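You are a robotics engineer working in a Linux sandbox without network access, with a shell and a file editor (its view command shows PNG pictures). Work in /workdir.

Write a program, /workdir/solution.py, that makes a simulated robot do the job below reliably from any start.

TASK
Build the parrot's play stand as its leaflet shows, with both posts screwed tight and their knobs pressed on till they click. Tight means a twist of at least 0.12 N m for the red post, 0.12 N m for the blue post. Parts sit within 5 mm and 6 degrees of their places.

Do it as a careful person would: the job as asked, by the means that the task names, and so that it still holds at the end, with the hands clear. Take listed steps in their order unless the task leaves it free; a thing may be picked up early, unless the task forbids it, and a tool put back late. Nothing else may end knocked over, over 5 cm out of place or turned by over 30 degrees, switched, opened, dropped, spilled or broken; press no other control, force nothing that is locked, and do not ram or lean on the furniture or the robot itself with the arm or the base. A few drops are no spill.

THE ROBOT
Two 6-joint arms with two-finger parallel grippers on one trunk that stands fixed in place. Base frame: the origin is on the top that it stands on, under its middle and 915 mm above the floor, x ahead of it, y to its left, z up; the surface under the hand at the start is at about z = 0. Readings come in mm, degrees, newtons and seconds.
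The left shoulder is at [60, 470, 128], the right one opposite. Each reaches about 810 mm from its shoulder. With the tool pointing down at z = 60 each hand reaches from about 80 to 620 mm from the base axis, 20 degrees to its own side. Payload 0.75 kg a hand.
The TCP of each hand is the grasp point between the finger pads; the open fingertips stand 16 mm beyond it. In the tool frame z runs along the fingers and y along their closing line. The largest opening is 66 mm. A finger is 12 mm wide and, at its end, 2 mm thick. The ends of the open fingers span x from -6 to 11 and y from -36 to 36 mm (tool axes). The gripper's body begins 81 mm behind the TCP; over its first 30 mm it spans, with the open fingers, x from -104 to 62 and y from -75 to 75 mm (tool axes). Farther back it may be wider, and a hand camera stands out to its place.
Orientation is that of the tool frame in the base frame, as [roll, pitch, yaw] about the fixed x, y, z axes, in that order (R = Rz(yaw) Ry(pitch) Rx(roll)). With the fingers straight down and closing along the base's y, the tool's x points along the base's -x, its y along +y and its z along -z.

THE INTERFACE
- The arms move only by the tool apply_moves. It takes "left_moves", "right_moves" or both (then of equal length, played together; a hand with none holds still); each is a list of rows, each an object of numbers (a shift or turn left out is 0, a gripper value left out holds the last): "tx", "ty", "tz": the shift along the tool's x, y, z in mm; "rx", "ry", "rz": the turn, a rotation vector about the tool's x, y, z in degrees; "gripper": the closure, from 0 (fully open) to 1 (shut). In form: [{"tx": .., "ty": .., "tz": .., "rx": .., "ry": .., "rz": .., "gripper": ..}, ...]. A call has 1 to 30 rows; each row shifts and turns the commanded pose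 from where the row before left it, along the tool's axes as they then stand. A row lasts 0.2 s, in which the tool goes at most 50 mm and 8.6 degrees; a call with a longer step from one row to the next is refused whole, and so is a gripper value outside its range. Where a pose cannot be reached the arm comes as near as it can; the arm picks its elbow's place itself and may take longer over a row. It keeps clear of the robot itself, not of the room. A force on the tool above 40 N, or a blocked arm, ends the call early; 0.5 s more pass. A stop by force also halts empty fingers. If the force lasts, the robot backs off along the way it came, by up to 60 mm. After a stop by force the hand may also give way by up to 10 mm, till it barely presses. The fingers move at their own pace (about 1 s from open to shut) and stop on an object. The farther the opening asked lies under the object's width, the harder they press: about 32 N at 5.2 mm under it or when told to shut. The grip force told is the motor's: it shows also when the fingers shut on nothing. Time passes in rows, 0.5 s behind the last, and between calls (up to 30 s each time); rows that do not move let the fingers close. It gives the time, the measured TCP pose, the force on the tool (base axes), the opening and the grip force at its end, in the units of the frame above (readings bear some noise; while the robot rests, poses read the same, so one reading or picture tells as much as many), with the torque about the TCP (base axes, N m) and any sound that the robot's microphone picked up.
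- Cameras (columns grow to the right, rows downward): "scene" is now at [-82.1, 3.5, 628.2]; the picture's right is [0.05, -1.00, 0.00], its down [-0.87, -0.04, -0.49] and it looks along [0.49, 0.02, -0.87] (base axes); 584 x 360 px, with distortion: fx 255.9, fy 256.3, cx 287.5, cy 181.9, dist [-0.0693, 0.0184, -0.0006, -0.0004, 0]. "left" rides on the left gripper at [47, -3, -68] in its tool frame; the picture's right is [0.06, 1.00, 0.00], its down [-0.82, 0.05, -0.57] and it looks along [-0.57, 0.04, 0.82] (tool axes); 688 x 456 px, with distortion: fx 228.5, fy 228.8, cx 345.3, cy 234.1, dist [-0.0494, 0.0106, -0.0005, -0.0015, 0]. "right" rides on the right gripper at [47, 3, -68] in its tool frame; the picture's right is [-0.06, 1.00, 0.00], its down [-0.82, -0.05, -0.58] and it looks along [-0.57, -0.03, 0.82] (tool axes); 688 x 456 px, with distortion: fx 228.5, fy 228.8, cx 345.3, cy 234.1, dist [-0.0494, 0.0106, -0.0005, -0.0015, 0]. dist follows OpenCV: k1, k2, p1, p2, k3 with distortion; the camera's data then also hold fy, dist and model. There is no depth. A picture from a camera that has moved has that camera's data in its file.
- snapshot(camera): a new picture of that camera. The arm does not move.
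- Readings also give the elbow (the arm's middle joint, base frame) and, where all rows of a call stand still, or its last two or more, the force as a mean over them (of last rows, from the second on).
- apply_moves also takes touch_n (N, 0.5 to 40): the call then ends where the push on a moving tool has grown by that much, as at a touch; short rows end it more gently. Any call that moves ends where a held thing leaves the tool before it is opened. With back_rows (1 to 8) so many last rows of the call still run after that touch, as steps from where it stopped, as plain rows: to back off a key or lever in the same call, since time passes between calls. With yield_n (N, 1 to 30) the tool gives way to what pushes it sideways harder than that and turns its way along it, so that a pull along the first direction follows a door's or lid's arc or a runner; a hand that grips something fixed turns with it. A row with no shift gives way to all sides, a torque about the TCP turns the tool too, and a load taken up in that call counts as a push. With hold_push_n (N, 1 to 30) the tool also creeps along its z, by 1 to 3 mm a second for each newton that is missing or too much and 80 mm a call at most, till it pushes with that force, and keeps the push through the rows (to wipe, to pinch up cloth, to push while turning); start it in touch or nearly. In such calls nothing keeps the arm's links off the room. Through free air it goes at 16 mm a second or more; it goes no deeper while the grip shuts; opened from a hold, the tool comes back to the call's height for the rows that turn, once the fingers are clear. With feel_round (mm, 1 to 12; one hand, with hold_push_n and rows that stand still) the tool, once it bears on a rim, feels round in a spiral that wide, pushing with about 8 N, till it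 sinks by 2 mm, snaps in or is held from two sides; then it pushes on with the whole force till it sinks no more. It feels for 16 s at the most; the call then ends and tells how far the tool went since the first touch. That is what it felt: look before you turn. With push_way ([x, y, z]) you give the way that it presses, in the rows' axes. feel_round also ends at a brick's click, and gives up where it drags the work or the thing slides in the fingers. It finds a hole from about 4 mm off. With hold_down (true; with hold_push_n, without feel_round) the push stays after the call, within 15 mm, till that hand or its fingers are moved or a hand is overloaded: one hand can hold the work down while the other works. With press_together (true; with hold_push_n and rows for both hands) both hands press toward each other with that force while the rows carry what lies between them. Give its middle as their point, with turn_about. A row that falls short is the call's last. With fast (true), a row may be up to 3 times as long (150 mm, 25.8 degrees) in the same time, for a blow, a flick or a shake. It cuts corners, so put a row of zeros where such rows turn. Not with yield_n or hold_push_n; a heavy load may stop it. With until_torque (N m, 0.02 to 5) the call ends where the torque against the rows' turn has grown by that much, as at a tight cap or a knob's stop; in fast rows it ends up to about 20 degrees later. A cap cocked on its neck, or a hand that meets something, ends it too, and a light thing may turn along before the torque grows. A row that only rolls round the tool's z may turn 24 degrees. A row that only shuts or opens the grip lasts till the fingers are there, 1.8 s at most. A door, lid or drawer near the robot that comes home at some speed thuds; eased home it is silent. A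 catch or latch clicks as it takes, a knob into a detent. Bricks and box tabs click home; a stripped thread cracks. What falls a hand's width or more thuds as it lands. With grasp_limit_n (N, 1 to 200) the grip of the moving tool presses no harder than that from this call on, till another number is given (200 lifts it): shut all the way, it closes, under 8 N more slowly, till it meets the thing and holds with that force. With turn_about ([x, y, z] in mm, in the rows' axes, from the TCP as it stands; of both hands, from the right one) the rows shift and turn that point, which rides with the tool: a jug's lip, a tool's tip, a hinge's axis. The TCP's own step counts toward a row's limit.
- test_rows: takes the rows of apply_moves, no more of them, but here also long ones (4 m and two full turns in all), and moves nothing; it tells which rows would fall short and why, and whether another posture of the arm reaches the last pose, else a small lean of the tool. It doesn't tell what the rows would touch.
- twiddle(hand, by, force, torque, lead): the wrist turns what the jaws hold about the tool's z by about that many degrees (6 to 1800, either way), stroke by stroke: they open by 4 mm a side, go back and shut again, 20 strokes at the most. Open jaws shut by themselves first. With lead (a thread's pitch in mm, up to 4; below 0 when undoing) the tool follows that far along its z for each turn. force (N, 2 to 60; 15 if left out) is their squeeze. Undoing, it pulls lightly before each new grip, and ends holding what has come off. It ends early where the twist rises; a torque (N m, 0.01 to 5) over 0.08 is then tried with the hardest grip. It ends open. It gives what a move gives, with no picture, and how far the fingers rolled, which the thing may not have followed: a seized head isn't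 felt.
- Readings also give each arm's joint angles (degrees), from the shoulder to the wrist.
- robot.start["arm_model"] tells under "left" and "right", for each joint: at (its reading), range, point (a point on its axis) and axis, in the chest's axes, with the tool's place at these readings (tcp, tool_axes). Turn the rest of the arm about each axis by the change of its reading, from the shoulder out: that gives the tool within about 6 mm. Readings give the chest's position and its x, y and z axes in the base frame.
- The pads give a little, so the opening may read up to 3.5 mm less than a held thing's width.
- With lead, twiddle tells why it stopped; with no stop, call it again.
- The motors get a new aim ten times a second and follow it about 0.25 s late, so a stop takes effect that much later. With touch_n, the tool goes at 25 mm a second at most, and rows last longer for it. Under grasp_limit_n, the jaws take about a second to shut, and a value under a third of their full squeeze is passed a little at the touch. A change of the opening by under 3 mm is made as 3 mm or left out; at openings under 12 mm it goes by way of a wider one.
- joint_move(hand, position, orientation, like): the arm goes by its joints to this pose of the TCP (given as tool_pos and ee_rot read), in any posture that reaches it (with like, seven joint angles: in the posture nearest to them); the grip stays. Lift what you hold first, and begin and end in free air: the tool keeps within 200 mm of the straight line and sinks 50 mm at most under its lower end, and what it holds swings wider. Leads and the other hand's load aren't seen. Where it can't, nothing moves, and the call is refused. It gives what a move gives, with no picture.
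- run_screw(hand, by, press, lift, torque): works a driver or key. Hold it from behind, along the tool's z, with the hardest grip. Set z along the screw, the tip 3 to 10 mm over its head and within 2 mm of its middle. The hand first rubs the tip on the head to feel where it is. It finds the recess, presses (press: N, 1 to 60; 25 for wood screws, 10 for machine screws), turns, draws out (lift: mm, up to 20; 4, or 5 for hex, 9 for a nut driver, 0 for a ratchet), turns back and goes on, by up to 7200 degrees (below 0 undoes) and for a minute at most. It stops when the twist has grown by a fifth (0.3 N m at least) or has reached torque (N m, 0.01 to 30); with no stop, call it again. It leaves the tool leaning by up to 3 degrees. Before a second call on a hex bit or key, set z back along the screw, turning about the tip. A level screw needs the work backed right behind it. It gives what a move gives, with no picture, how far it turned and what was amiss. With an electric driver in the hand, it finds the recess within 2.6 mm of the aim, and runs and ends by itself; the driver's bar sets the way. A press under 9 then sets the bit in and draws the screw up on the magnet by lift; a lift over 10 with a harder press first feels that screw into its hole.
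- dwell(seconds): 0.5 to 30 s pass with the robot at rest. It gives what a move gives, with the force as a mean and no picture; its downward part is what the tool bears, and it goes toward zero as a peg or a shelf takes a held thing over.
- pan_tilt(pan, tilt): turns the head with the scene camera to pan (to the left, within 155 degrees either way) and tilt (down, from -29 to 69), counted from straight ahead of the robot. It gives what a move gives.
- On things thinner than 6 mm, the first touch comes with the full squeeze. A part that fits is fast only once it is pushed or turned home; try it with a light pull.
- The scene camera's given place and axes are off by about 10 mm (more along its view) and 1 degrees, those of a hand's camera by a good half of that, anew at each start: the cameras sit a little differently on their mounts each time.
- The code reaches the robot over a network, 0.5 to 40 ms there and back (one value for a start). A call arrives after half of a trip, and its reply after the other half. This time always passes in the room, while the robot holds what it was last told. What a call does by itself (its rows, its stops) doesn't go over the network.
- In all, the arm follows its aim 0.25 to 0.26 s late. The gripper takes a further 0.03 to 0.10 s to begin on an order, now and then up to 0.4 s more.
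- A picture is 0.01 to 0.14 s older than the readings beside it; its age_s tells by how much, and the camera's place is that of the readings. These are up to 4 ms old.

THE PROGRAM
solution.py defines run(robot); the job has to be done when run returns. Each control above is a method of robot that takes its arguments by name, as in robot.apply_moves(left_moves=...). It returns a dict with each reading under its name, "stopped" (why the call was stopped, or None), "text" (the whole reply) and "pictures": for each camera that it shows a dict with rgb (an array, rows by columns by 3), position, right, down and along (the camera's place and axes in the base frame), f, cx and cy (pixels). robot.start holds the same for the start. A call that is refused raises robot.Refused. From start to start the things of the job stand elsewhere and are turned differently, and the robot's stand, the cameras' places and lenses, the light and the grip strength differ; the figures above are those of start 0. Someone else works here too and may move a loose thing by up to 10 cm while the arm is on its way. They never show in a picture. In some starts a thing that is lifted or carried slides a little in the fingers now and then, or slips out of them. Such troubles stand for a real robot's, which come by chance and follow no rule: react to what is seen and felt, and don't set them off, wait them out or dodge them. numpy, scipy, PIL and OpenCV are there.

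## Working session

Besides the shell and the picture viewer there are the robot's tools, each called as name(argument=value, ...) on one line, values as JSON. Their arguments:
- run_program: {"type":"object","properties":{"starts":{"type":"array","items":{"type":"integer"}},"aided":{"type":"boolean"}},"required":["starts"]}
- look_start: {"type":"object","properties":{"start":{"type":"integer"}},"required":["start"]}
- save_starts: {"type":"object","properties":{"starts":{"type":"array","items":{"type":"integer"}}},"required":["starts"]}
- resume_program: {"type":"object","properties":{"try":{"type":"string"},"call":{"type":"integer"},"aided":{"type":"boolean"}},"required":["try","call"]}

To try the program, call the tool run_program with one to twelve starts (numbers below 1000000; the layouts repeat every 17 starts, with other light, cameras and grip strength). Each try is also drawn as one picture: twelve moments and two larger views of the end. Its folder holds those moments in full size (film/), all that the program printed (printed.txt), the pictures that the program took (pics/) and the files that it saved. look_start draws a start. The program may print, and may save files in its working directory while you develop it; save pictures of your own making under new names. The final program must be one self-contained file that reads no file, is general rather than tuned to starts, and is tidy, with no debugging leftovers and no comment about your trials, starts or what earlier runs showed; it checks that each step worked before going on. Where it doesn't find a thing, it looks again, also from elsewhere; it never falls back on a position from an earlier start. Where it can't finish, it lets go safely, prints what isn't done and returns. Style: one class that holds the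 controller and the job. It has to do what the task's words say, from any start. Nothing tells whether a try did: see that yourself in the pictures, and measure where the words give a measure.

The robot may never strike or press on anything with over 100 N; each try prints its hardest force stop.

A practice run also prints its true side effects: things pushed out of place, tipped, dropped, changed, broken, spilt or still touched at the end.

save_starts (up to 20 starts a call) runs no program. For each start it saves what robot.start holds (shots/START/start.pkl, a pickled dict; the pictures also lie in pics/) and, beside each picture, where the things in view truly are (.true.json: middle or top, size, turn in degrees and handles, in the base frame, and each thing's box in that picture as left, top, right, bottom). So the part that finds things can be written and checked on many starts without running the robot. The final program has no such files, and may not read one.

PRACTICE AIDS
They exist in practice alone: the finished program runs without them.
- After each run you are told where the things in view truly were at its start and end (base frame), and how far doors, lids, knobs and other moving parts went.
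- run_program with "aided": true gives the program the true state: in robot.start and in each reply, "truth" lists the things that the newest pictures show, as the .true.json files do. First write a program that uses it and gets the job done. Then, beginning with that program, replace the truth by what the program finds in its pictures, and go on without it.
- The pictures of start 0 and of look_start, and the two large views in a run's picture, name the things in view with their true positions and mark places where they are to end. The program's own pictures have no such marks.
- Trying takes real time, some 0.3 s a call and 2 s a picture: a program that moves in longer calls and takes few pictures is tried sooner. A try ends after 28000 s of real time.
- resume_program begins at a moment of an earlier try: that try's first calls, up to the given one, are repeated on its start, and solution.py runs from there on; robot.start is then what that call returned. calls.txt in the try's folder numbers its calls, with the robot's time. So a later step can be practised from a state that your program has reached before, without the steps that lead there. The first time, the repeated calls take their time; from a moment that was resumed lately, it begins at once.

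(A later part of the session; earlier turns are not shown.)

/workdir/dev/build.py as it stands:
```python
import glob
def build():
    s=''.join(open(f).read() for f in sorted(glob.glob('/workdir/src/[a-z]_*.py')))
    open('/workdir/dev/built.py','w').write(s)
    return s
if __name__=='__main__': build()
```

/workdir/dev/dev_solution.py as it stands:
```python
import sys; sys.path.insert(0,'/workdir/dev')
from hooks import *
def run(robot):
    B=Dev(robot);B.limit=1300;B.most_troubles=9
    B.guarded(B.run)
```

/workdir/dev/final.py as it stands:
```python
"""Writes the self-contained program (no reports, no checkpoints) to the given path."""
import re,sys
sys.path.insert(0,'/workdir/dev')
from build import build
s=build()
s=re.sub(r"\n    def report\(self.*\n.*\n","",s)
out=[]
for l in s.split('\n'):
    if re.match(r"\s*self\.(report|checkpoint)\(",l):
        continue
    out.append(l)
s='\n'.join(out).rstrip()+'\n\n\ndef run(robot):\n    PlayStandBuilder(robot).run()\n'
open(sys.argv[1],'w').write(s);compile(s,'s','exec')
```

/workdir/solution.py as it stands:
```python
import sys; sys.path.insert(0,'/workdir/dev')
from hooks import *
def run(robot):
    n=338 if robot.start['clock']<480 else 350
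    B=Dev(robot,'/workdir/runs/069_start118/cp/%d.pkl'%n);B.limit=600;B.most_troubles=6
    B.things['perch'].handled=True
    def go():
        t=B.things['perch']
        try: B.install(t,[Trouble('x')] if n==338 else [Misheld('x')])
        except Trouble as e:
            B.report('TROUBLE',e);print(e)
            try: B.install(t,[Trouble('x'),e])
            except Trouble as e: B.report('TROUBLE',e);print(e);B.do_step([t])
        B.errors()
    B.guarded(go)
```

resume_program(try="069_start118", call=350, aided=true)

```text
start 118: the program ran to its end; ended at 577 s after 47 calls; force stops 0; side effects: none; picture: runs/072_start118/film.png
truly, at the start (base frame, mm): play stand base middle [267.0, -90.0, 18.0], turned -90.0 degrees; ladder side middle [339.0, -372.0, 72.0], turned 15.0 degrees; ladder side middle [397.0, -356.0, 72.0], turned 15.0 degrees; ladder rung middle [228.0, -345.0, 12.0], turned -75.0 degrees; ladder rung middle [244.0, -403.0, 12.0], turned -75.0 degrees; ladder rung middle [259.0, -461.0, 12.0], turned -75.0 degrees; ladder rung middle [274.0, -519.0, 12.0], turned -75.0 degrees; treat cup middle [154.0, 306.0, 22.0], turned -83.0 degrees; treat cup middle [165.0, 217.0, 22.0], turned -83.0 degrees; yellow chew ring middle [408.0, -477.0, 13.0], turned -75.0 degrees; green chew ring middle [251.0, 192.0, 13.0], turned -83.0 degrees; perch middle [264.0, 131.0, 14.0], turned 7.0 degrees; red post middle [326.0, 327.0, 111.0], turned -83.0 degrees; red knob middle [237.0, 327.0, 18.0], turned -83.0 degrees; blue post middle [335.0, 253.0, 111.0], turned -83.0 degrees; blue knob middle [245.0, 265.0, 18.0], turned -83.0 degrees
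truly, at the end (base frame, mm): play stand base middle [292.0, -53.0, 18.0], turned -74.0 degrees; ladder side middle [339.0, -372.0, 72.0], turned 15.0 degrees; ladder side middle [397.0, -356.0, 72.0], turned 15.0 degrees; ladder rung middle [228.0, -345.0, 12.0], turned -75.0 degrees; ladder rung middle [244.0, -403.0, 12.0], turned -75.0 degrees; ladder rung middle [259.0, -461.0, 12.0], turned -75.0 degrees; ladder rung middle [274.0, -519.0, 12.0], turned -75.0 degrees; treat cup middle [154.0, 306.0, 22.0], turned -83.0 degrees; treat cup middle [165.0, 217.0, 22.0], turned -83.0 degrees; yellow chew ring middle [331.0, 71.0, 34.0], turned -74.0 degrees; green chew ring middle [392.0, -136.0, 34.0], turned 159.0 degrees; perch middle [361.0, -33.0, 195.0], turned -74.0 degrees; red post middle [331.0, 71.0, 115.0], turned -6.0 degrees; red knob middle [237.0, 327.0, 18.0], turned -83.0 degrees; blue post middle [391.0, -137.0, 115.0], turned 177.0 degrees; blue knob middle [245.0, 265.0, 18.0], turned -83.0 degrees
```

```bash
cd /workdir; for r in 071 072; do echo == $r; grep -v "  look\|  roll\|  miss" runs/${r}_start118/out.txt | cut -c1-170 | head -50; done
```

```text
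== 071
 345   489 slid [-0.93  0.07 -0.7  -0.1  -0.68  0.02] 0.59 100.15
 345   489 CHECKPOINT hover real 25
 348   492   aim [-0.13  0.28  0.38  0.27 -0.06 -0.02 13.33] 0.46
 351   494   aim [-0.71  1.43 -0.61  1.46  1.    0.34 -0.09] 1.59
 354   496   aim [-0.12  1.47 -0.53  1.49  0.24 -0.27  6.77] 1.58
 357   498   aim [-1.52  0.06 -2.34  0.07 -0.02 -0.02  3.  ] 2.34
 360   500   aim [-0.26  1.53 -0.23  1.54  0.33 -0.2  -1.2 ] 1.56
 363   503   aim [-0.16  1.    0.09  0.99 -0.44 -0.7   7.64] 1.01
 366   505 rim [-0.05  0.31 -0.31  0.37  1.3  -0.05 -5.03] -2.57
 369   508 rim [ 0.64 -0.13  0.82 -0.13 -0.27 -0.21 -2.87] -2.37
 373   511 left at [ 0.66 -1.5  -0.17  0.2  -0.34  0.12] 0.73 136.14
 373   511 CHECKPOINT DONE perch real 69
 373   511 ERR base [-4  1  0] red post [-3  0 -1] blue post [-6  0 -1] red knob [-1  1  0] blue knob [-2  1  0] yellow ring [-3  0  0] green ring [-5  0  0] perch [-5  0
 373   511 END real 69
== 072
 354   520 slid [-0.92 -0.11 -0.49  0.18 -0.49  0.46] 0.6 78.47
 365   541 scene bb:84/254 rk:100/17 bk:100/17 pp:83/95 s1:84/58 s2:87/64 r1:95/41 r2:97/39 r3:95/39 r4:98/40 c1:86/41 c2:75/41
 365   541 way perch 3.76 right [-0.73  0.   18.31]
 367   545 scene bb:90/197 rk:100/17 bk:100/17 pp:76/72 s1:0/0 s2:100/7 r1:95/41 r2:96/39 r3:95/34 r4:97/40 c1:85/41 c2:79/41
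 368   545 right bb:95/267 rk:0/0 bk:0/0 pp:89/144 s1:100/30 s2:0/0 r1:0/0 r2:0/0 r3:0/0 r4:0/0 c1:0/0 c2:0/0
 370   547 at hand 0.84 146.92
 373   551 gripped perch 16.3 23.3
 375   552 in hand [-0.75 -0.12  0.4   0.19 -0.31 -0.13]
 377   558 slid [-0.02  0.01  0.11  0.06  0.05 -0.04] 0.82 117.98
 377   558 CHECKPOINT hover real 73
 381   564   aim [ 2.88  0.43  2.29  0.25 -0.33  0.37 11.48] 2.91
 384   567   aim [ 1.49  0.45  0.37  0.11 -0.85  1.2   5.57] 1.55
 387   569   aim [-0.65  0.38 -0.14  0.53  0.18  0.09  7.07] 0.76
 390   571 rim [ 0.67  0.12  0.15 -0.04 -0.98  0.68 -5.67] -4.25
 393   574 rim [ 0.47  0.02 -0.05 -0.13  0.03 -0.09 -3.1 ] -3.09
 397   577 left at [   0.14   -0.03   -0.26    0.24    0.57 -179.83] 0.85 138.25
 397   577 CHECKPOINT DONE perch real 107
 397   577 ERR base [-3  0  0] red post [-2  0 -1] blue post [-4  0 -1] red knob [-1  0  0] blue knob [-2  1  0] yellow ring [-2  0  0] green ring [-4  0  0] perch [-3  0
 397   577 END real 107
```

```bash
cd /workdir
rm -rf src_069; cp -r src src_072; cp dev/dev_solution.py solution.py; rm -rf runs/00[2-9]_* runs/01[0-9]_* runs/02[0-9]_* runs/03[0-9]_* runs/04[0-6]_*/lk runs/04[0-6]_*/pics; df -h . | tail -1
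```

```text
/dev/vda        252G   25G   57G  31% /
```

run_program(starts=[120,121,122,123,124,125,126,127,128,129,130,131], aided=true)

```text
start 120: the program ran to its end; ended at 1075 s after 787 calls; force stops 0; side effects: none; picture: runs/073_start120/film.png
truly, at the start (base frame, mm): play stand base middle [267.0, -90.0, 18.0], turned -90.0 degrees; ladder side middle [362.0, -366.0, 72.0], turned 8.0 degrees; ladder side middle [421.0, -357.0, 72.0], turned 8.0 degrees; ladder rung middle [255.0, -327.0, 12.0], turned -82.0 degrees; ladder rung middle [264.0, -387.0, 12.0], turned -82.0 degrees; ladder rung middle [273.0, -446.0, 12.0], turned -82.0 degrees; ladder rung middle [281.0, -505.0, 12.0], turned -82.0 degrees; treat cup middle [182.0, 324.0, 22.0], turned -91.0 degrees; treat cup middle [179.0, 234.0, 22.0], turned -91.0 degrees; yellow chew ring middle [419.0, -479.0, 13.0], turned -82.0 degrees; green chew ring middle [262.0, 197.0, 13.0], turned -91.0 degrees; perch middle [265.0, 134.0, 14.0], turned -1.0 degrees; red post middle [354.0, 319.0, 111.0], turned -91.0 degrees; red knob middle [267.0, 332.0, 18.0], turned -91.0 degrees; blue post middle [353.0, 244.0, 111.0], turned -91.0 degrees; blue knob middle [265.0, 270.0, 18.0], turned -91.0 degrees
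truly, at the end (base frame, mm): play stand base middle [264.0, -87.0, 18.0], turned -91.0 degrees; ladder side middle [235.0, -42.0, 77.0], turned -91.0 degrees; ladder side middle [234.0, -132.0, 77.0], turned -91.0 degrees; ladder rung middle [183.0, -86.0, 52.0], turned -1.0 degrees; ladder rung middle [217.0, -87.0, 80.0], turned -1.0 degrees; ladder rung middle [252.0, -88.0, 108.0], turned -1.0 degrees; ladder rung middle [287.0, -88.0, 136.0], turned -1.0 degrees; treat cup middle [209.0, -189.0, 43.0], turned -151.0 degrees; treat cup middle [211.0, 15.0, 43.0], turned -106.0 degrees; yellow chew ring middle [338.0, 19.0, 34.0], turned -115.0 degrees; green chew ring middle [335.0, -195.0, 34.0], turned 134.0 degrees; perch middle [336.0, -88.0, 195.0], turned 89.0 degrees; red post middle [337.0, 20.0, 115.0], turned -32.0 degrees; red knob middle [337.0, 20.0, 218.0], turned -120.0 degrees; blue post middle [335.0, -196.0, 115.0], turned 148.0 degrees; blue knob middle [335.0, -196.0, 218.0], turned -152.0 degrees
truly, parts that move: second island drawer slides from 0 (shut) to 400 (open) mm: 0 at the start, 0 to 0 on the way, 0 at the end; first island drawer slides from 0 (shut) to 400 (open) mm: 0 at the start, 0 to 0 on the way, 0 at the end
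Trouble with the side 2: the side 2 is not where it was
The play stand is built.

start 121: the program ran to its end; ended at 912 s after 673 calls; force stops 0; side effects: none; picture: runs/073_start121/film.png
truly, at the start (base frame, mm): play stand base middle [267.0, -90.0, 18.0], turned -90.0 degrees; ladder side middle [358.0, -378.0, 72.0], turned 4.0 degrees; ladder side middle [418.0, -373.0, 72.0], turned 4.0 degrees; ladder rung middle [255.0, -332.0, 12.0], turned -86.0 degrees; ladder rung middle [259.0, -391.0, 12.0], turned -86.0 degrees; ladder rung middle [264.0, -451.0, 12.0], turned -86.0 degrees; ladder rung middle [269.0, -511.0, 12.0], turned -86.0 degrees; treat cup middle [168.0, 288.0, 22.0], turned -86.0 degrees; treat cup middle [174.0, 199.0, 22.0], turned -86.0 degrees; yellow chew ring middle [408.0, -494.0, 13.0], turned -86.0 degrees; green chew ring middle [259.0, 169.0, 13.0], turned -86.0 degrees; perch middle [268.0, 107.0, 14.0], turned 4.0 degrees; red post middle [341.0, 299.0, 111.0], turned -86.0 degrees; red knob middle [252.0, 304.0, 18.0], turned -86.0 degrees; blue post middle [346.0, 225.0, 111.0], turned -86.0 degrees; blue knob middle [256.0, 242.0, 18.0], turned -86.0 degrees
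truly, at the end (base frame, mm): play stand base middle [262.0, -89.0, 18.0], turned -90.0 degrees; ladder side middle [232.0, -44.0, 77.0], turned -90.0 degrees; ladder side middle [232.0, -134.0, 77.0], turned -90.0 degrees; ladder rung middle [179.0, -89.0, 52.0], turned 0.0 degrees; ladder rung middle [215.0, -89.0, 80.0], turned 0.0 degrees; ladder rung middle [250.0, -89.0, 108.0], turned 0.0 degrees; ladder rung middle [285.0, -89.0, 136.0], turned 0.0 degrees; treat cup middle [207.0, 13.0, 43.0], turned -101.0 degrees; treat cup middle [208.0, -190.0, 43.0], turned -72.0 degrees; yellow chew ring middle [332.0, 19.0, 34.0], turned -98.0 degrees; green chew ring middle [334.0, -197.0, 34.0], turned -176.0 degrees; perch middle [334.0, -88.0, 195.0], turned 90.0 degrees; red post middle [334.0, 19.0, 115.0], turned 27.0 degrees; red knob middle [334.0, 19.0, 218.0], turned -102.0 degrees; blue post middle [334.0, -197.0, 115.0], turned -102.0 degrees; blue knob middle [334.0, -197.0, 218.0], turned -128.0 degrees
truly, parts that move: second island drawer slides from 0 (shut) to 400 (open) mm: 0 at the start, 0 to 0 on the way, 0 at the end
The play stand is built.

start 122: the program ran to its end; ended at 955 s after 702 calls; force stops 0; side effects: none; picture: runs/073_start122/film.png
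truly, at the start (base frame, mm): play stand base middle [268.0, -88.0, 18.0], turned -90.0 degrees; ladder side middle [348.0, -375.0, 72.0], turned 2.0 degrees; ladder side middle [408.0, -373.0, 72.0], turned 2.0 degrees; ladder rung middle [246.0, -324.0, 12.0], turned -88.0 degrees; ladder rung middle [248.0, -384.0, 12.0], turned -88.0 degrees; ladder rung middle [250.0, -444.0, 12.0], turned -88.0 degrees; ladder rung middle [252.0, -504.0, 12.0], turned -88.0 degrees; treat cup middle [178.0, 322.0, 22.0], turned -97.0 degrees; treat cup middle [166.0, 233.0, 22.0], turned -97.0 degrees; yellow chew ring middle [392.0, -493.0, 13.0], turned -88.0 degrees; green chew ring middle [244.0, 188.0, 13.0], turned -97.0 degrees; perch middle [241.0, 126.0, 14.0], turned -7.0 degrees; red post middle [349.0, 300.0, 111.0], turned -97.0 degrees; red knob middle [263.0, 321.0, 18.0], turned -97.0 degrees; blue post middle [340.0, 226.0, 111.0], turned -97.0 degrees; blue knob middle [255.0, 260.0, 18.0], turned -97.0 degrees
truly, at the end (base frame, mm): play stand base middle [263.0, -86.0, 18.0], turned -89.0 degrees; ladder side middle [233.0, -42.0, 77.0], turned -89.0 degrees; ladder side middle [234.0, -132.0, 77.0], turned -89.0 degrees; ladder rung middle [181.0, -88.0, 52.0], turned 1.0 degrees; ladder rung middle [216.0, -87.0, 80.0], turned 1.0 degrees; ladder rung middle [286.0, -84.0, 136.0], turned 1.0 degrees; ladder rung middle [251.0, -86.0, 108.0], turned 1.0 degrees; treat cup middle [212.0, -190.0, 43.0], turned -140.0 degrees; treat cup middle [206.0, 14.0, 43.0], turned -111.0 degrees; yellow chew ring middle [333.0, 24.0, 34.0], turned -126.0 degrees; green chew ring middle [337.0, -192.0, 34.0], turned 128.0 degrees; perch middle [335.0, -85.0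, 195.0], turned -89.0 degrees; red post middle [333.0, 23.0, 115.0], turned -47.0 degrees; red knob middle [333.0, 23.0, 218.0], turned -125.0 degrees; blue post middle [337.0, -193.0, 115.0], turned -107.0 degrees; blue knob middle [337.0, -193.0, 218.0], turned -144.0 degrees
truly, parts that move: first island drawer slides from 0 (shut) to 400 (open) mm: 0 at the start, 0 to 0 on the way, 0 at the end
The play stand is built.

start 123: the program ran to its end; ended at 996 s after 800 calls; force stops 0; side effects: none; picture: runs/073_start123/film.png
truly, at the start (base frame, mm): play stand base middle [238.0, -112.0, 18.0], turned -3.0 degrees; ladder side middle [349.0, -360.0, 72.0], turned 6.0 degrees; ladder side middle [408.0, -354.0, 72.0], turned 6.0 degrees; ladder rung middle [244.0, -316.0, 12.0], turned -84.0 degrees; ladder rung middle [250.0, -375.0, 12.0], turned -84.0 degrees; ladder rung middle [256.0, -435.0, 12.0], turned -84.0 degrees; ladder rung middle [261.0, -495.0, 12.0], turned -84.0 degrees; treat cup middle [183.0, 290.0, 22.0], turned -89.0 degrees; treat cup middle [185.0, 200.0, 22.0], turned -89.0 degrees; yellow chew ring middle [400.0, -475.0, 13.0], turned -84.0 degrees; green chew ring middle [269.0, 167.0, 13.0], turned -89.0 degrees; perch middle [275.0, 105.0, 14.0], turned 1.0 degrees; red post middle [356.0, 294.0, 111.0], turned -89.0 degrees; red knob middle [268.0, 302.0, 18.0], turned -89.0 degrees; blue post middle [358.0, 219.0, 111.0], turned -89.0 degrees; blue knob middle [269.0, 240.0, 18.0], turned -89.0 degrees
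truly, at the end (base frame, mm): play stand base middle [231.0, -128.0, 18.0], turned 0.0 degrees; ladder side middle [186.0, -158.0, 77.0], turned 0.0 degrees; ladder side middle [276.0, -158.0, 77.0], turned 0.0 degrees; ladder rung middle [231.0, -211.0, 52.0], turned -90.0 degrees; ladder rung middle [231.0, -176.0, 80.0], turned -90.0 degrees; ladder rung middle [231.0, -141.0, 108.0], turned -90.0 degrees; ladder rung middle [231.0, -106.0, 136.0], turned -90.0 degrees; treat cup middle [335.0, -183.0, 43.0], turned -44.0 degrees; treat cup middle [129.0, -185.0, 43.0], turned 166.0 degrees; yellow chew ring middle [123.0, -57.0, 34.0], turned -28.0 degrees; green chew ring middle [339.0, -57.0, 34.0], turned -22.0 degrees; perch middle [231.0, -57.0, 195.0], turned -180.0 degrees; red post middle [123.0, -57.0, 115.0], turned -119.0 degrees; red knob middle [123.0, -57.0, 218.0], turned -119.0 degrees; blue post middle [339.0, -56.0, 115.0], turned -89.0 degrees; blue knob middle [339.0, -56.0, 218.0], turned 30.0 degrees
The play stand is built.

start 124: the program ran to its end; ended at 955 s after 697 calls; force stops 0; side effects: none; picture: runs/073_start124/film.png
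truly, at the start (base frame, mm): play stand base middle [267.0, -90.0, 18.0], turned -90.0 degrees; ladder side middle [340.0, -383.0, 72.0], turned 0.0 degrees; ladder side middle [400.0, -383.0, 72.0], turned 0.0 degrees; ladder rung middle [240.0, -329.0, 12.0], turned -90.0 degrees; ladder rung middle [240.0, -389.0, 12.0], turned -90.0 degrees; ladder rung middle [240.0, -449.0, 12.0], turned -90.0 degrees; ladder rung middle [240.0, -509.0, 12.0], turned -90.0 degrees; treat cup middle [155.0, 323.0, 22.0], turned -88.0 degrees; treat cup middle [158.0, 233.0, 22.0], turned -88.0 degrees; yellow chew ring middle [380.0, -503.0, 13.0], turned -90.0 degrees; green chew ring middle [243.0, 202.0, 13.0], turned -88.0 degrees; perch middle [251.0, 140.0, 14.0], turned 2.0 degrees; red post middle [328.0, 331.0, 111.0], turned -88.0 degrees; red knob middle [239.0, 337.0, 18.0], turned -88.0 degrees; blue post middle [331.0, 256.0, 111.0], turned -88.0 degrees; blue knob middle [242.0, 275.0, 18.0], turned -88.0 degrees
truly, at the end (base frame, mm): play stand base middle [261.0, -89.0, 18.0], turned -91.0 degrees; ladder side middle [230.0, -133.0, 77.0], turned -91.0 degrees; ladder side middle [231.0, -44.0, 77.0], turned -91.0 degrees; ladder rung middle [178.0, -89.0, 52.0], turned 0.0 degrees; ladder rung middle [213.0, -89.0, 80.0], turned 0.0 degrees; ladder rung middle [248.0, -89.0, 108.0], turned -1.0 degrees; ladder rung middle [283.0, -90.0, 136.0], turned -1.0 degrees; treat cup middle [206.0, -191.0, 43.0], turned -133.0 degrees; treat cup middle [207.0, 14.0, 43.0], turned -89.0 degrees; yellow chew ring middle [334.0, 19.0, 34.0], turned -129.0 degrees; green chew ring middle [330.0, -198.0, 34.0], turned 137.0 degrees; perch middle [333.0, -90.0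, 195.0], turned 89.0 degrees; red post middle [334.0, 18.0, 115.0], turned -27.0 degrees; red knob middle [334.0, 18.0, 218.0], turned -148.0 degrees; blue post middle [331.0, -198.0, 115.0], turned 155.0 degrees; blue knob middle [331.0, -198.0, 218.0], turned -150.0 degrees
The play stand is built.

start 125: the program ran to its end; ended at 952 s after 718 calls; force stops 0; side effects: none; picture: runs/073_start125/film.png
truly, at the start (base frame, mm): play stand base middle [267.0, -90.0, 18.0], turned -90.0 degrees; ladder side middle [354.0, -366.0, 72.0], turned 17.0 degrees; ladder side middle [412.0, -349.0, 72.0], turned 17.0 degrees; ladder rung middle [243.0, -344.0, 12.0], turned -73.0 degrees; ladder rung middle [260.0, -401.0, 12.0], turned -73.0 degrees; ladder rung middle [278.0, -458.0, 12.0], turned -73.0 degrees; ladder rung middle [295.0, -516.0, 12.0], turned -73.0 degrees; treat cup middle [159.0, 308.0, 22.0], turned -91.0 degrees; treat cup middle [158.0, 218.0, 22.0], turned -91.0 degrees; yellow chew ring middle [427.0, -469.0, 13.0], turned -73.0 degrees; green chew ring middle [241.0, 182.0, 13.0], turned -91.0 degrees; perch middle [245.0, 120.0, 14.0], turned -1.0 degrees; red post middle [332.0, 306.0, 111.0], turned -91.0 degrees; red knob middle [244.0, 317.0, 18.0], turned -91.0 degrees; blue post middle [331.0, 231.0, 111.0], turned -91.0 degrees; blue knob middle [244.0, 255.0, 18.0], turned -91.0 degrees
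truly, at the end (base frame, mm): play stand base middle [263.0, -89.0, 18.0], turned -91.0 degrees; ladder side middle [232.0, -135.0, 77.0], turned -91.0 degrees; ladder side middle [233.0, -43.0, 77.0], turned -91.0 degrees; ladder rung middle [180.0, -88.0, 53.0], turned 0.0 degrees; ladder rung middle [215.0, -90.0, 81.0], turned -1.0 degrees; ladder rung middle [250.0, -91.0, 109.0], turned -1.0 degrees; ladder rung middle [285.0, -93.0, 137.0], turned 0.0 degrees; treat cup middle [207.0, -190.0, 43.0], turned -138.0 degrees; treat cup middle [209.0, 13.0, 43.0], turned -92.0 degrees; yellow chew ring middle [337.0, 18.0, 34.0], turned -105.0 degrees; green chew ring middle [333.0, -197.0, 34.0], turned 132.0 degrees; perch middle [335.0, -89.0, 195.0], turned 89.0 degrees; red post middle [336.0, 18.0, 115.0], turned -33.0 degrees; red knob middle [336.0, 18.0, 218.0], turned -105.0 degrees; blue post middle [333.0, -198.0, 115.0], turned -108.0 degrees; blue knob middle [333.0, -198.0, 218.0], turned -152.0 degrees
The play stand is built.

start 126: the program ran to its end; ended at 947 s after 693 calls; force stops 0; side effects: none; picture: runs/073_start126/film.png
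truly, at the start (base frame, mm): play stand base middle [285.0, -91.0, 18.0], turned -91.0 degrees; ladder side middle [358.0, -364.0, 72.0], turned 0.0 degrees; ladder side middle [418.0, -363.0, 72.0], turned 0.0 degrees; ladder rung middle [258.0, -310.0, 12.0], turned -90.0 degrees; ladder rung middle [258.0, -370.0, 12.0], turned -90.0 degrees; ladder rung middle [258.0, -430.0, 12.0], turned -90.0 degrees; ladder rung middle [258.0, -490.0, 12.0], turned -90.0 degrees; treat cup middle [171.0, 336.0, 22.0], turned -100.0 degrees; treat cup middle [155.0, 247.0, 22.0], turned -100.0 degrees; yellow chew ring middle [398.0, -483.0, 13.0], turned -90.0 degrees; green chew ring middle [231.0, 198.0, 13.0], turned -100.0 degrees; perch middle [225.0, 136.0, 14.0], turned -10.0 degrees; red post middle [341.0, 306.0, 111.0], turned -100.0 degrees; red knob middle [256.0, 331.0, 18.0], turned -100.0 degrees; blue post middle [328.0, 232.0, 111.0], turned -100.0 degrees; blue knob middle [245.0, 270.0, 18.0], turned -100.0 degrees
truly, at the end (base frame, mm): play stand base middle [283.0, -90.0, 18.0], turned -90.0 degrees; ladder side middle [253.0, -45.0, 77.0], turned -90.0 degrees; ladder side middle [253.0, -135.0, 77.0], turned -90.0 degrees; ladder rung middle [200.0, -90.0, 52.0], turned 0.0 degrees; ladder rung middle [236.0, -91.0, 80.0], turned 0.0 degrees; ladder rung middle [271.0, -90.0, 108.0], turned 0.0 degrees; ladder rung middle [306.0, -91.0, 136.0], turned 0.0 degrees; treat cup middle [230.0, 12.0, 43.0], turned -129.0 degrees; treat cup middle [226.0, -192.0, 43.0], turned -84.0 degrees; yellow chew ring middle [355.0, 18.0, 34.0], turned -128.0 degrees; green chew ring middle [354.0, -199.0, 34.0], turned 124.0 degrees; perch middle [355.0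, -91.0, 195.0], turned 90.0 degrees; red post middle [356.0, 18.0, 115.0], turned -41.0 degrees; red knob middle [356.0, 18.0, 218.0], turned -130.0 degrees; blue post middle [355.0, -198.0, 115.0], turned 129.0 degrees; blue knob middle [355.0, -198.0, 218.0], turned -145.0 degrees
The play stand is built.

start 127: the program ran to its end; ended at 960 s after 683 calls; force stops 0; side effects: none; picture: runs/073_start127/film.png
truly, at the start (base frame, mm): play stand base middle [267.0, -90.0, 18.0], turned -90.0 degrees; ladder side middle [350.0, -372.0, 72.0], turned 4.0 degrees; ladder side middle [410.0, -368.0, 72.0], turned 4.0 degrees; ladder rung middle [246.0, -325.0, 12.0], turned -86.0 degrees; ladder rung middle [250.0, -385.0, 12.0], turned -86.0 degrees; ladder rung middle [254.0, -445.0, 12.0], turned -86.0 degrees; ladder rung middle [258.0, -504.0, 12.0], turned -86.0 degrees; treat cup middle [173.0, 318.0, 22.0], turned -85.0 degrees; treat cup middle [180.0, 228.0, 22.0], turned -85.0 degrees; yellow chew ring middle [397.0, -489.0, 13.0], turned -86.0 degrees; green chew ring middle [265.0, 200.0, 13.0], turned -85.0 degrees; perch middle [275.0, 138.0, 14.0], turned 5.0 degrees; red post middle [345.0, 332.0, 111.0], turned -85.0 degrees; red knob middle [256.0, 335.0, 18.0], turned -85.0 degrees; blue post middle [351.0, 257.0, 111.0], turned -85.0 degrees; blue knob middle [261.0, 273.0, 18.0], turned -85.0 degrees
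truly, at the end (base frame, mm): play stand base middle [262.0, -92.0, 18.0], turned -92.0 degrees; ladder side middle [231.0, -136.0, 77.0], turned -92.0 degrees; ladder side middle [233.0, -45.0, 77.0], turned -92.0 degrees; ladder rung middle [179.0, -88.0, 52.0], turned -2.0 degrees; ladder rung middle [214.0, -91.0, 80.0], turned -1.0 degrees; ladder rung middle [250.0, -90.0, 108.0], turned -2.0 degrees; ladder rung middle [285.0, -94.0, 136.0], turned -1.0 degrees; treat cup middle [211.0, 12.0, 43.0], turned -102.0 degrees; treat cup middle [205.0, -191.0, 43.0], turned -56.0 degrees; yellow chew ring middle [337.0, 14.0, 34.0], turned -130.0 degrees; green chew ring middle [330.0, -201.0, 34.0], turned 138.0 degrees; perch middle [334.0, -94.0, 195.0], turned 88.0 degrees; red post middle [338.0, 14.0, 115.0], turned -16.0 degrees; red knob middle [338.0, 14.0, 218.0], turned -117.0 degrees; blue post middle [330.0, -202.0, 115.0], turned 153.0 degrees; blue knob middle [330.0, -202.0, 218.0], turned -149.0 degrees
truly, parts that move: second island drawer slides from 0 (shut) to 400 (open) mm: 0 at the start, 0 to 0 on the way, 0 at the end
The play stand is built.

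start 128: the program ran to its end; ended at 1006 s after 745 calls; force stops 0; side effects: none; picture: runs/073_start128/film.png
truly, at the start (base frame, mm): play stand base middle [267.0, -90.0, 18.0], turned -90.0 degrees; ladder side middle [342.0, -345.0, 72.0], turned -1.0 degrees; ladder side middle [402.0, -347.0, 72.0], turned -1.0 degrees; ladder rung middle [244.0, -289.0, 12.0], turned -91.0 degrees; ladder rung middle [242.0, -349.0, 12.0], turned -91.0 degrees; ladder rung middle [241.0, -409.0, 12.0], turned -91.0 degrees; ladder rung middle [239.0, -469.0, 12.0], turned -91.0 degrees; treat cup middle [172.0, 305.0, 22.0], turned -90.0 degrees; treat cup middle [172.0, 215.0, 22.0], turned -90.0 degrees; yellow chew ring middle [379.0, -466.0, 13.0], turned -91.0 degrees; green chew ring middle [255.0, 180.0, 13.0], turned -90.0 degrees; perch middle [260.0, 118.0, 14.0], turned 0.0 degrees; red post middle [345.0, 306.0, 111.0], turned -90.0 degrees; red knob middle [257.0, 315.0, 18.0], turned -90.0 degrees; blue post middle [345.0, 231.0, 111.0], turned -90.0 degrees; blue knob middle [257.0, 253.0, 18.0], turned -90.0 degrees
truly, at the end (base frame, mm): play stand base middle [263.0, -88.0, 18.0], turned -90.0 degrees; ladder side middle [233.0, -43.0, 77.0], turned -90.0 degrees; ladder side middle [233.0, -133.0, 77.0], turned -90.0 degrees; ladder rung middle [215.0, -88.0, 80.0], turned 0.0 degrees; ladder rung middle [180.0, -88.0, 52.0], turned 0.0 degrees; ladder rung middle [285.0, -88.0, 136.0], turned 0.0 degrees; ladder rung middle [250.0, -87.0, 108.0], turned 0.0 degrees; treat cup middle [208.0, -190.0, 43.0], turned -135.0 degrees; treat cup middle [209.0, 14.0, 43.0], turned -105.0 degrees; yellow chew ring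 middle [334.0, 21.0, 34.0], turned -127.0 degrees; green chew ring middle [334.0, -197.0, 34.0], turned 136.0 degrees; perch middle [334.0, -87.0, 195.0], turned 90.0 degrees; red post middle [335.0, 20.0, 115.0], turned -26.0 degrees; red knob middle [335.0, 20.0, 218.0], turned -105.0 degrees; blue post middle [335.0, -196.0, 115.0], turned -105.0 degrees; blue knob middle [335.0, -196.0, 218.0], turned -149.0 degrees
Trouble with the yellow ring: the yellow ring is not where it was
The play stand is built.

start 129: the program ran to its end; ended at 997 s after 713 calls; force stops 0; side effects: none; picture: runs/073_start129/film.png
truly, at the start (base frame, mm): play stand base middle [261.0, -89.0, 18.0], turned -89.0 degrees; ladder side middle [364.0, -372.0, 72.0], turned -7.0 degrees; ladder side middle [424.0, -380.0, 72.0], turned -7.0 degrees; ladder rung middle [272.0, -306.0, 12.0], turned -97.0 degrees; ladder rung middle [264.0, -365.0, 12.0], turned -97.0 degrees; ladder rung middle [257.0, -425.0, 12.0], turned -97.0 degrees; ladder rung middle [249.0, -485.0, 12.0], turned -97.0 degrees; treat cup middle [190.0, 316.0, 22.0], turned -97.0 degrees; treat cup middle [179.0, 226.0, 22.0], turned -97.0 degrees; yellow chew ring middle [389.0, -497.0, 13.0], turned -97.0 degrees; green chew ring middle [257.0, 181.0, 13.0], turned -97.0 degrees; perch middle [254.0, 119.0, 14.0], turned -7.0 degrees; red post middle [362.0, 294.0, 111.0], turned -97.0 degrees; red knob middle [276.0, 315.0, 18.0], turned -97.0 degrees; blue post middle [353.0, 220.0, 111.0], turned -97.0 degrees; blue knob middle [268.0, 253.0, 18.0], turned -97.0 degrees
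truly, at the end (base frame, mm): play stand base middle [259.0, -88.0, 18.0], turned -90.0 degrees; ladder side middle [229.0, -43.0, 77.0], turned -90.0 degrees; ladder side middle [229.0, -133.0, 77.0], turned -90.0 degrees; ladder rung middle [212.0, -88.0, 80.0], turned 1.0 degrees; ladder rung middle [176.0, -88.0, 52.0], turned 1.0 degrees; ladder rung middle [282.0, -87.0, 136.0], turned 1.0 degrees; ladder rung middle [247.0, -87.0, 108.0], turned 1.0 degrees; treat cup middle [203.0, 15.0, 43.0], turned -126.0 degrees; treat cup middle [205.0, -188.0, 43.0], turned -67.0 degrees; yellow chew ring middle [331.0, 21.0, 34.0], turned -140.0 degrees; green chew ring middle [330.0, -195.0, 34.0], turned 128.0 degrees; perch middle [331.0, -87.0, 195.0], turned -90.0 degrees; red post middle [330.0, 21.0, 115.0], turned -97.0 degrees; red knob middle [330.0, 21.0, 218.0], turned -130.0 degrees; blue post middle [332.0, -195.0, 115.0], turned -109.0 degrees; blue knob middle [332.0, -195.0, 218.0], turned -154.0 degrees
truly, parts that move: second island drawer slides from 0 (shut) to 400 (open) mm: 0 at the start, 0 to 0 on the way, 0 at the end
The play stand is built.

start 130: the program ran to its end; ended at 963 s after 688 calls; force stops 0; side effects: none; picture: runs/073_start130/film.png
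truly, at the start (base frame, mm): play stand base middle [267.0, -91.0, 18.0], turned -89.0 degrees; ladder side middle [355.0, -372.0, 72.0], turned 4.0 degrees; ladder side middle [415.0, -368.0, 72.0], turned 4.0 degrees; ladder rung middle [252.0, -326.0, 12.0], turned -86.0 degrees; ladder rung middle [256.0, -386.0, 12.0], turned -86.0 degrees; ladder rung middle [261.0, -445.0, 12.0], turned -86.0 degrees; ladder rung middle [265.0, -505.0, 12.0], turned -86.0 degrees; treat cup middle [197.0, 327.0, 22.0], turned -93.0 degrees; treat cup middle [193.0, 238.0, 22.0], turned -93.0 degrees; yellow chew ring middle [404.0, -489.0, 13.0], turned -86.0 degrees; green chew ring middle [274.0, 199.0, 13.0], turned -93.0 degrees; perch middle [277.0, 137.0, 14.0], turned -3.0 degrees; red post middle [370.0, 319.0, 111.0], turned -93.0 degrees; red knob middle [283.0, 333.0, 18.0], turned -93.0 degrees; blue post middle [367.0, 244.0, 111.0], turned -93.0 degrees; blue knob middle [280.0, 272.0, 18.0], turned -93.0 degrees
truly, at the end (base frame, mm): play stand base middle [261.0, -92.0, 18.0], turned -89.0 degrees; ladder side middle [232.0, -137.0, 77.0], turned -89.0 degrees; ladder side middle [230.0, -47.0, 77.0], turned -89.0 degrees; ladder rung middle [178.0, -93.0, 52.0], turned 1.0 degrees; ladder rung middle [214.0, -92.0, 80.0], turned 1.0 degrees; ladder rung middle [249.0, -91.0, 108.0], turned 1.0 degrees; ladder rung middle [284.0, -92.0, 136.0], turned 1.0 degrees; treat cup middle [208.0, -194.0, 43.0], turned -105.0 degrees; treat cup middle [205.0, 9.0, 43.0], turned -107.0 degrees; yellow chew ring middle [332.0, 17.0, 34.0], turned -115.0 degrees; green chew ring middle [334.0, -198.0, 34.0], turned -156.0 degrees; perch middle [332.0, -90.0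, 195.0], turned 91.0 degrees; red post middle [331.0, 17.0, 115.0], turned -43.0 degrees; red knob middle [331.0, 17.0, 218.0], turned -123.0 degrees; blue post middle [334.0, -199.0, 115.0], turned -116.0 degrees; blue knob middle [334.0, -199.0, 218.0], turned -137.0 degrees
The play stand is built.

start 131: the program ran to its end; ended at 1084 s after 881 calls; force stops 0; side effects: none; picture: runs/073_start131/film.png
truly, at the start (base frame, mm): play stand base middle [225.0, -79.0, 18.0], turned 7.0 degrees; ladder side middle [334.0, -352.0, 72.0], turned 9.0 degrees; ladder side middle [393.0, -343.0, 72.0], turned 9.0 degrees; ladder rung middle [227.0, -315.0, 12.0], turned -81.0 degrees; ladder rung middle [236.0, -374.0, 12.0], turned -81.0 degrees; ladder rung middle [246.0, -434.0, 12.0], turned -81.0 degrees; ladder rung middle [256.0, -493.0, 12.0], turned -81.0 degrees; treat cup middle [151.0, 290.0, 22.0], turned -91.0 degrees; treat cup middle [149.0, 200.0, 22.0], turned -91.0 degrees; yellow chew ring middle [393.0, -464.0, 13.0], turned -81.0 degrees; green chew ring middle [232.0, 164.0, 13.0], turned -91.0 degrees; perch middle [236.0, 102.0, 14.0], turned -1.0 degrees; red post middle [324.0, 287.0, 111.0], turned -91.0 degrees; red knob middle [236.0, 299.0, 18.0], turned -91.0 degrees; blue post middle [323.0, 212.0, 111.0], turned -91.0 degrees; blue knob middle [235.0, 237.0, 18.0], turned -91.0 degrees
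truly, at the end (base frame, mm): play stand base middle [220.0, -78.0, 18.0], turned 9.0 degrees; ladder side middle [181.0, -114.0, 77.0], turned 9.0 degrees; ladder side middle [269.0, -100.0, 77.0], turned 9.0 degrees; ladder rung middle [233.0, -159.0, 52.0], turned -81.0 degrees; ladder rung middle [228.0, -124.0, 80.0], turned -81.0 degrees; ladder rung middle [223.0, -90.0, 108.0], turned -81.0 degrees; ladder rung middle [217.0, -56.0, 136.0], turned -81.0 degrees; treat cup middle [128.0, -147.0, 43.0], turned -172.0 degrees; treat cup middle [331.0, -116.0, 43.0], turned 174.0 degrees; yellow chew ring middle [104.0, -24.0, 34.0], turned -28.0 degrees; green chew ring middle [316.0, 11.0, 34.0], turned 67.0 degrees; perch middle [210.0, -6.0, 195.0], turned 9.0 degrees; red post middle [102.0, -24.0, 115.0], turned -143.0 degrees; red knob middle [102.0, -24.0, 218.0], turned -127.0 degrees; blue post middle [316.0, 10.0, 115.0], turned -87.0 degrees; blue knob middle [316.0, 10.0, 218.0], turned -97.0 degrees
truly, parts that move: second island drawer slides from 0 (shut) to 400 (open) mm: 0 at the start, 0 to 0 on the way, 0 at the end
The play stand is built.
```

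```bash
cd /workdir && python3 dev/build.py && python3 dev/final.py solution.py && wc -l solution.py && (python3 -m pyflakes solution.py || echo nopyflakes) && grep -n -i -E "report|checkpoint|debug|truth|pickle|open\(|TODO|start [0-9]|trial" solution.py | head -40
```

```text
2086 solution.py
nopyflakes
python3.13: No module named pyflakes
```

```bash
cd /workdir && cat dev/final.py && df -h . | tail -1
```

```text
"""Writes the self-contained program (no reports, no checkpoints) to the given path."""
import re,sys
sys.path.insert(0,'/workdir/dev')
from build import build
s=build()
s=re.sub(r"\n    def report\(self.*\n.*\n","",s)
out=[]
for l in s.split('\n'):
    if re.match(r"\s*self\.(report|checkpoint)\(",l):
        continue
    out.append(l)
s='\n'.join(out).rstrip()+'\n\n\ndef run(robot):\n    PlayStandBuilder(robot).run()\n'
open(sys.argv[1],'w').write(s);compile(s,'s','exec')
/dev/vda        252G   33G   49G  41% /
```

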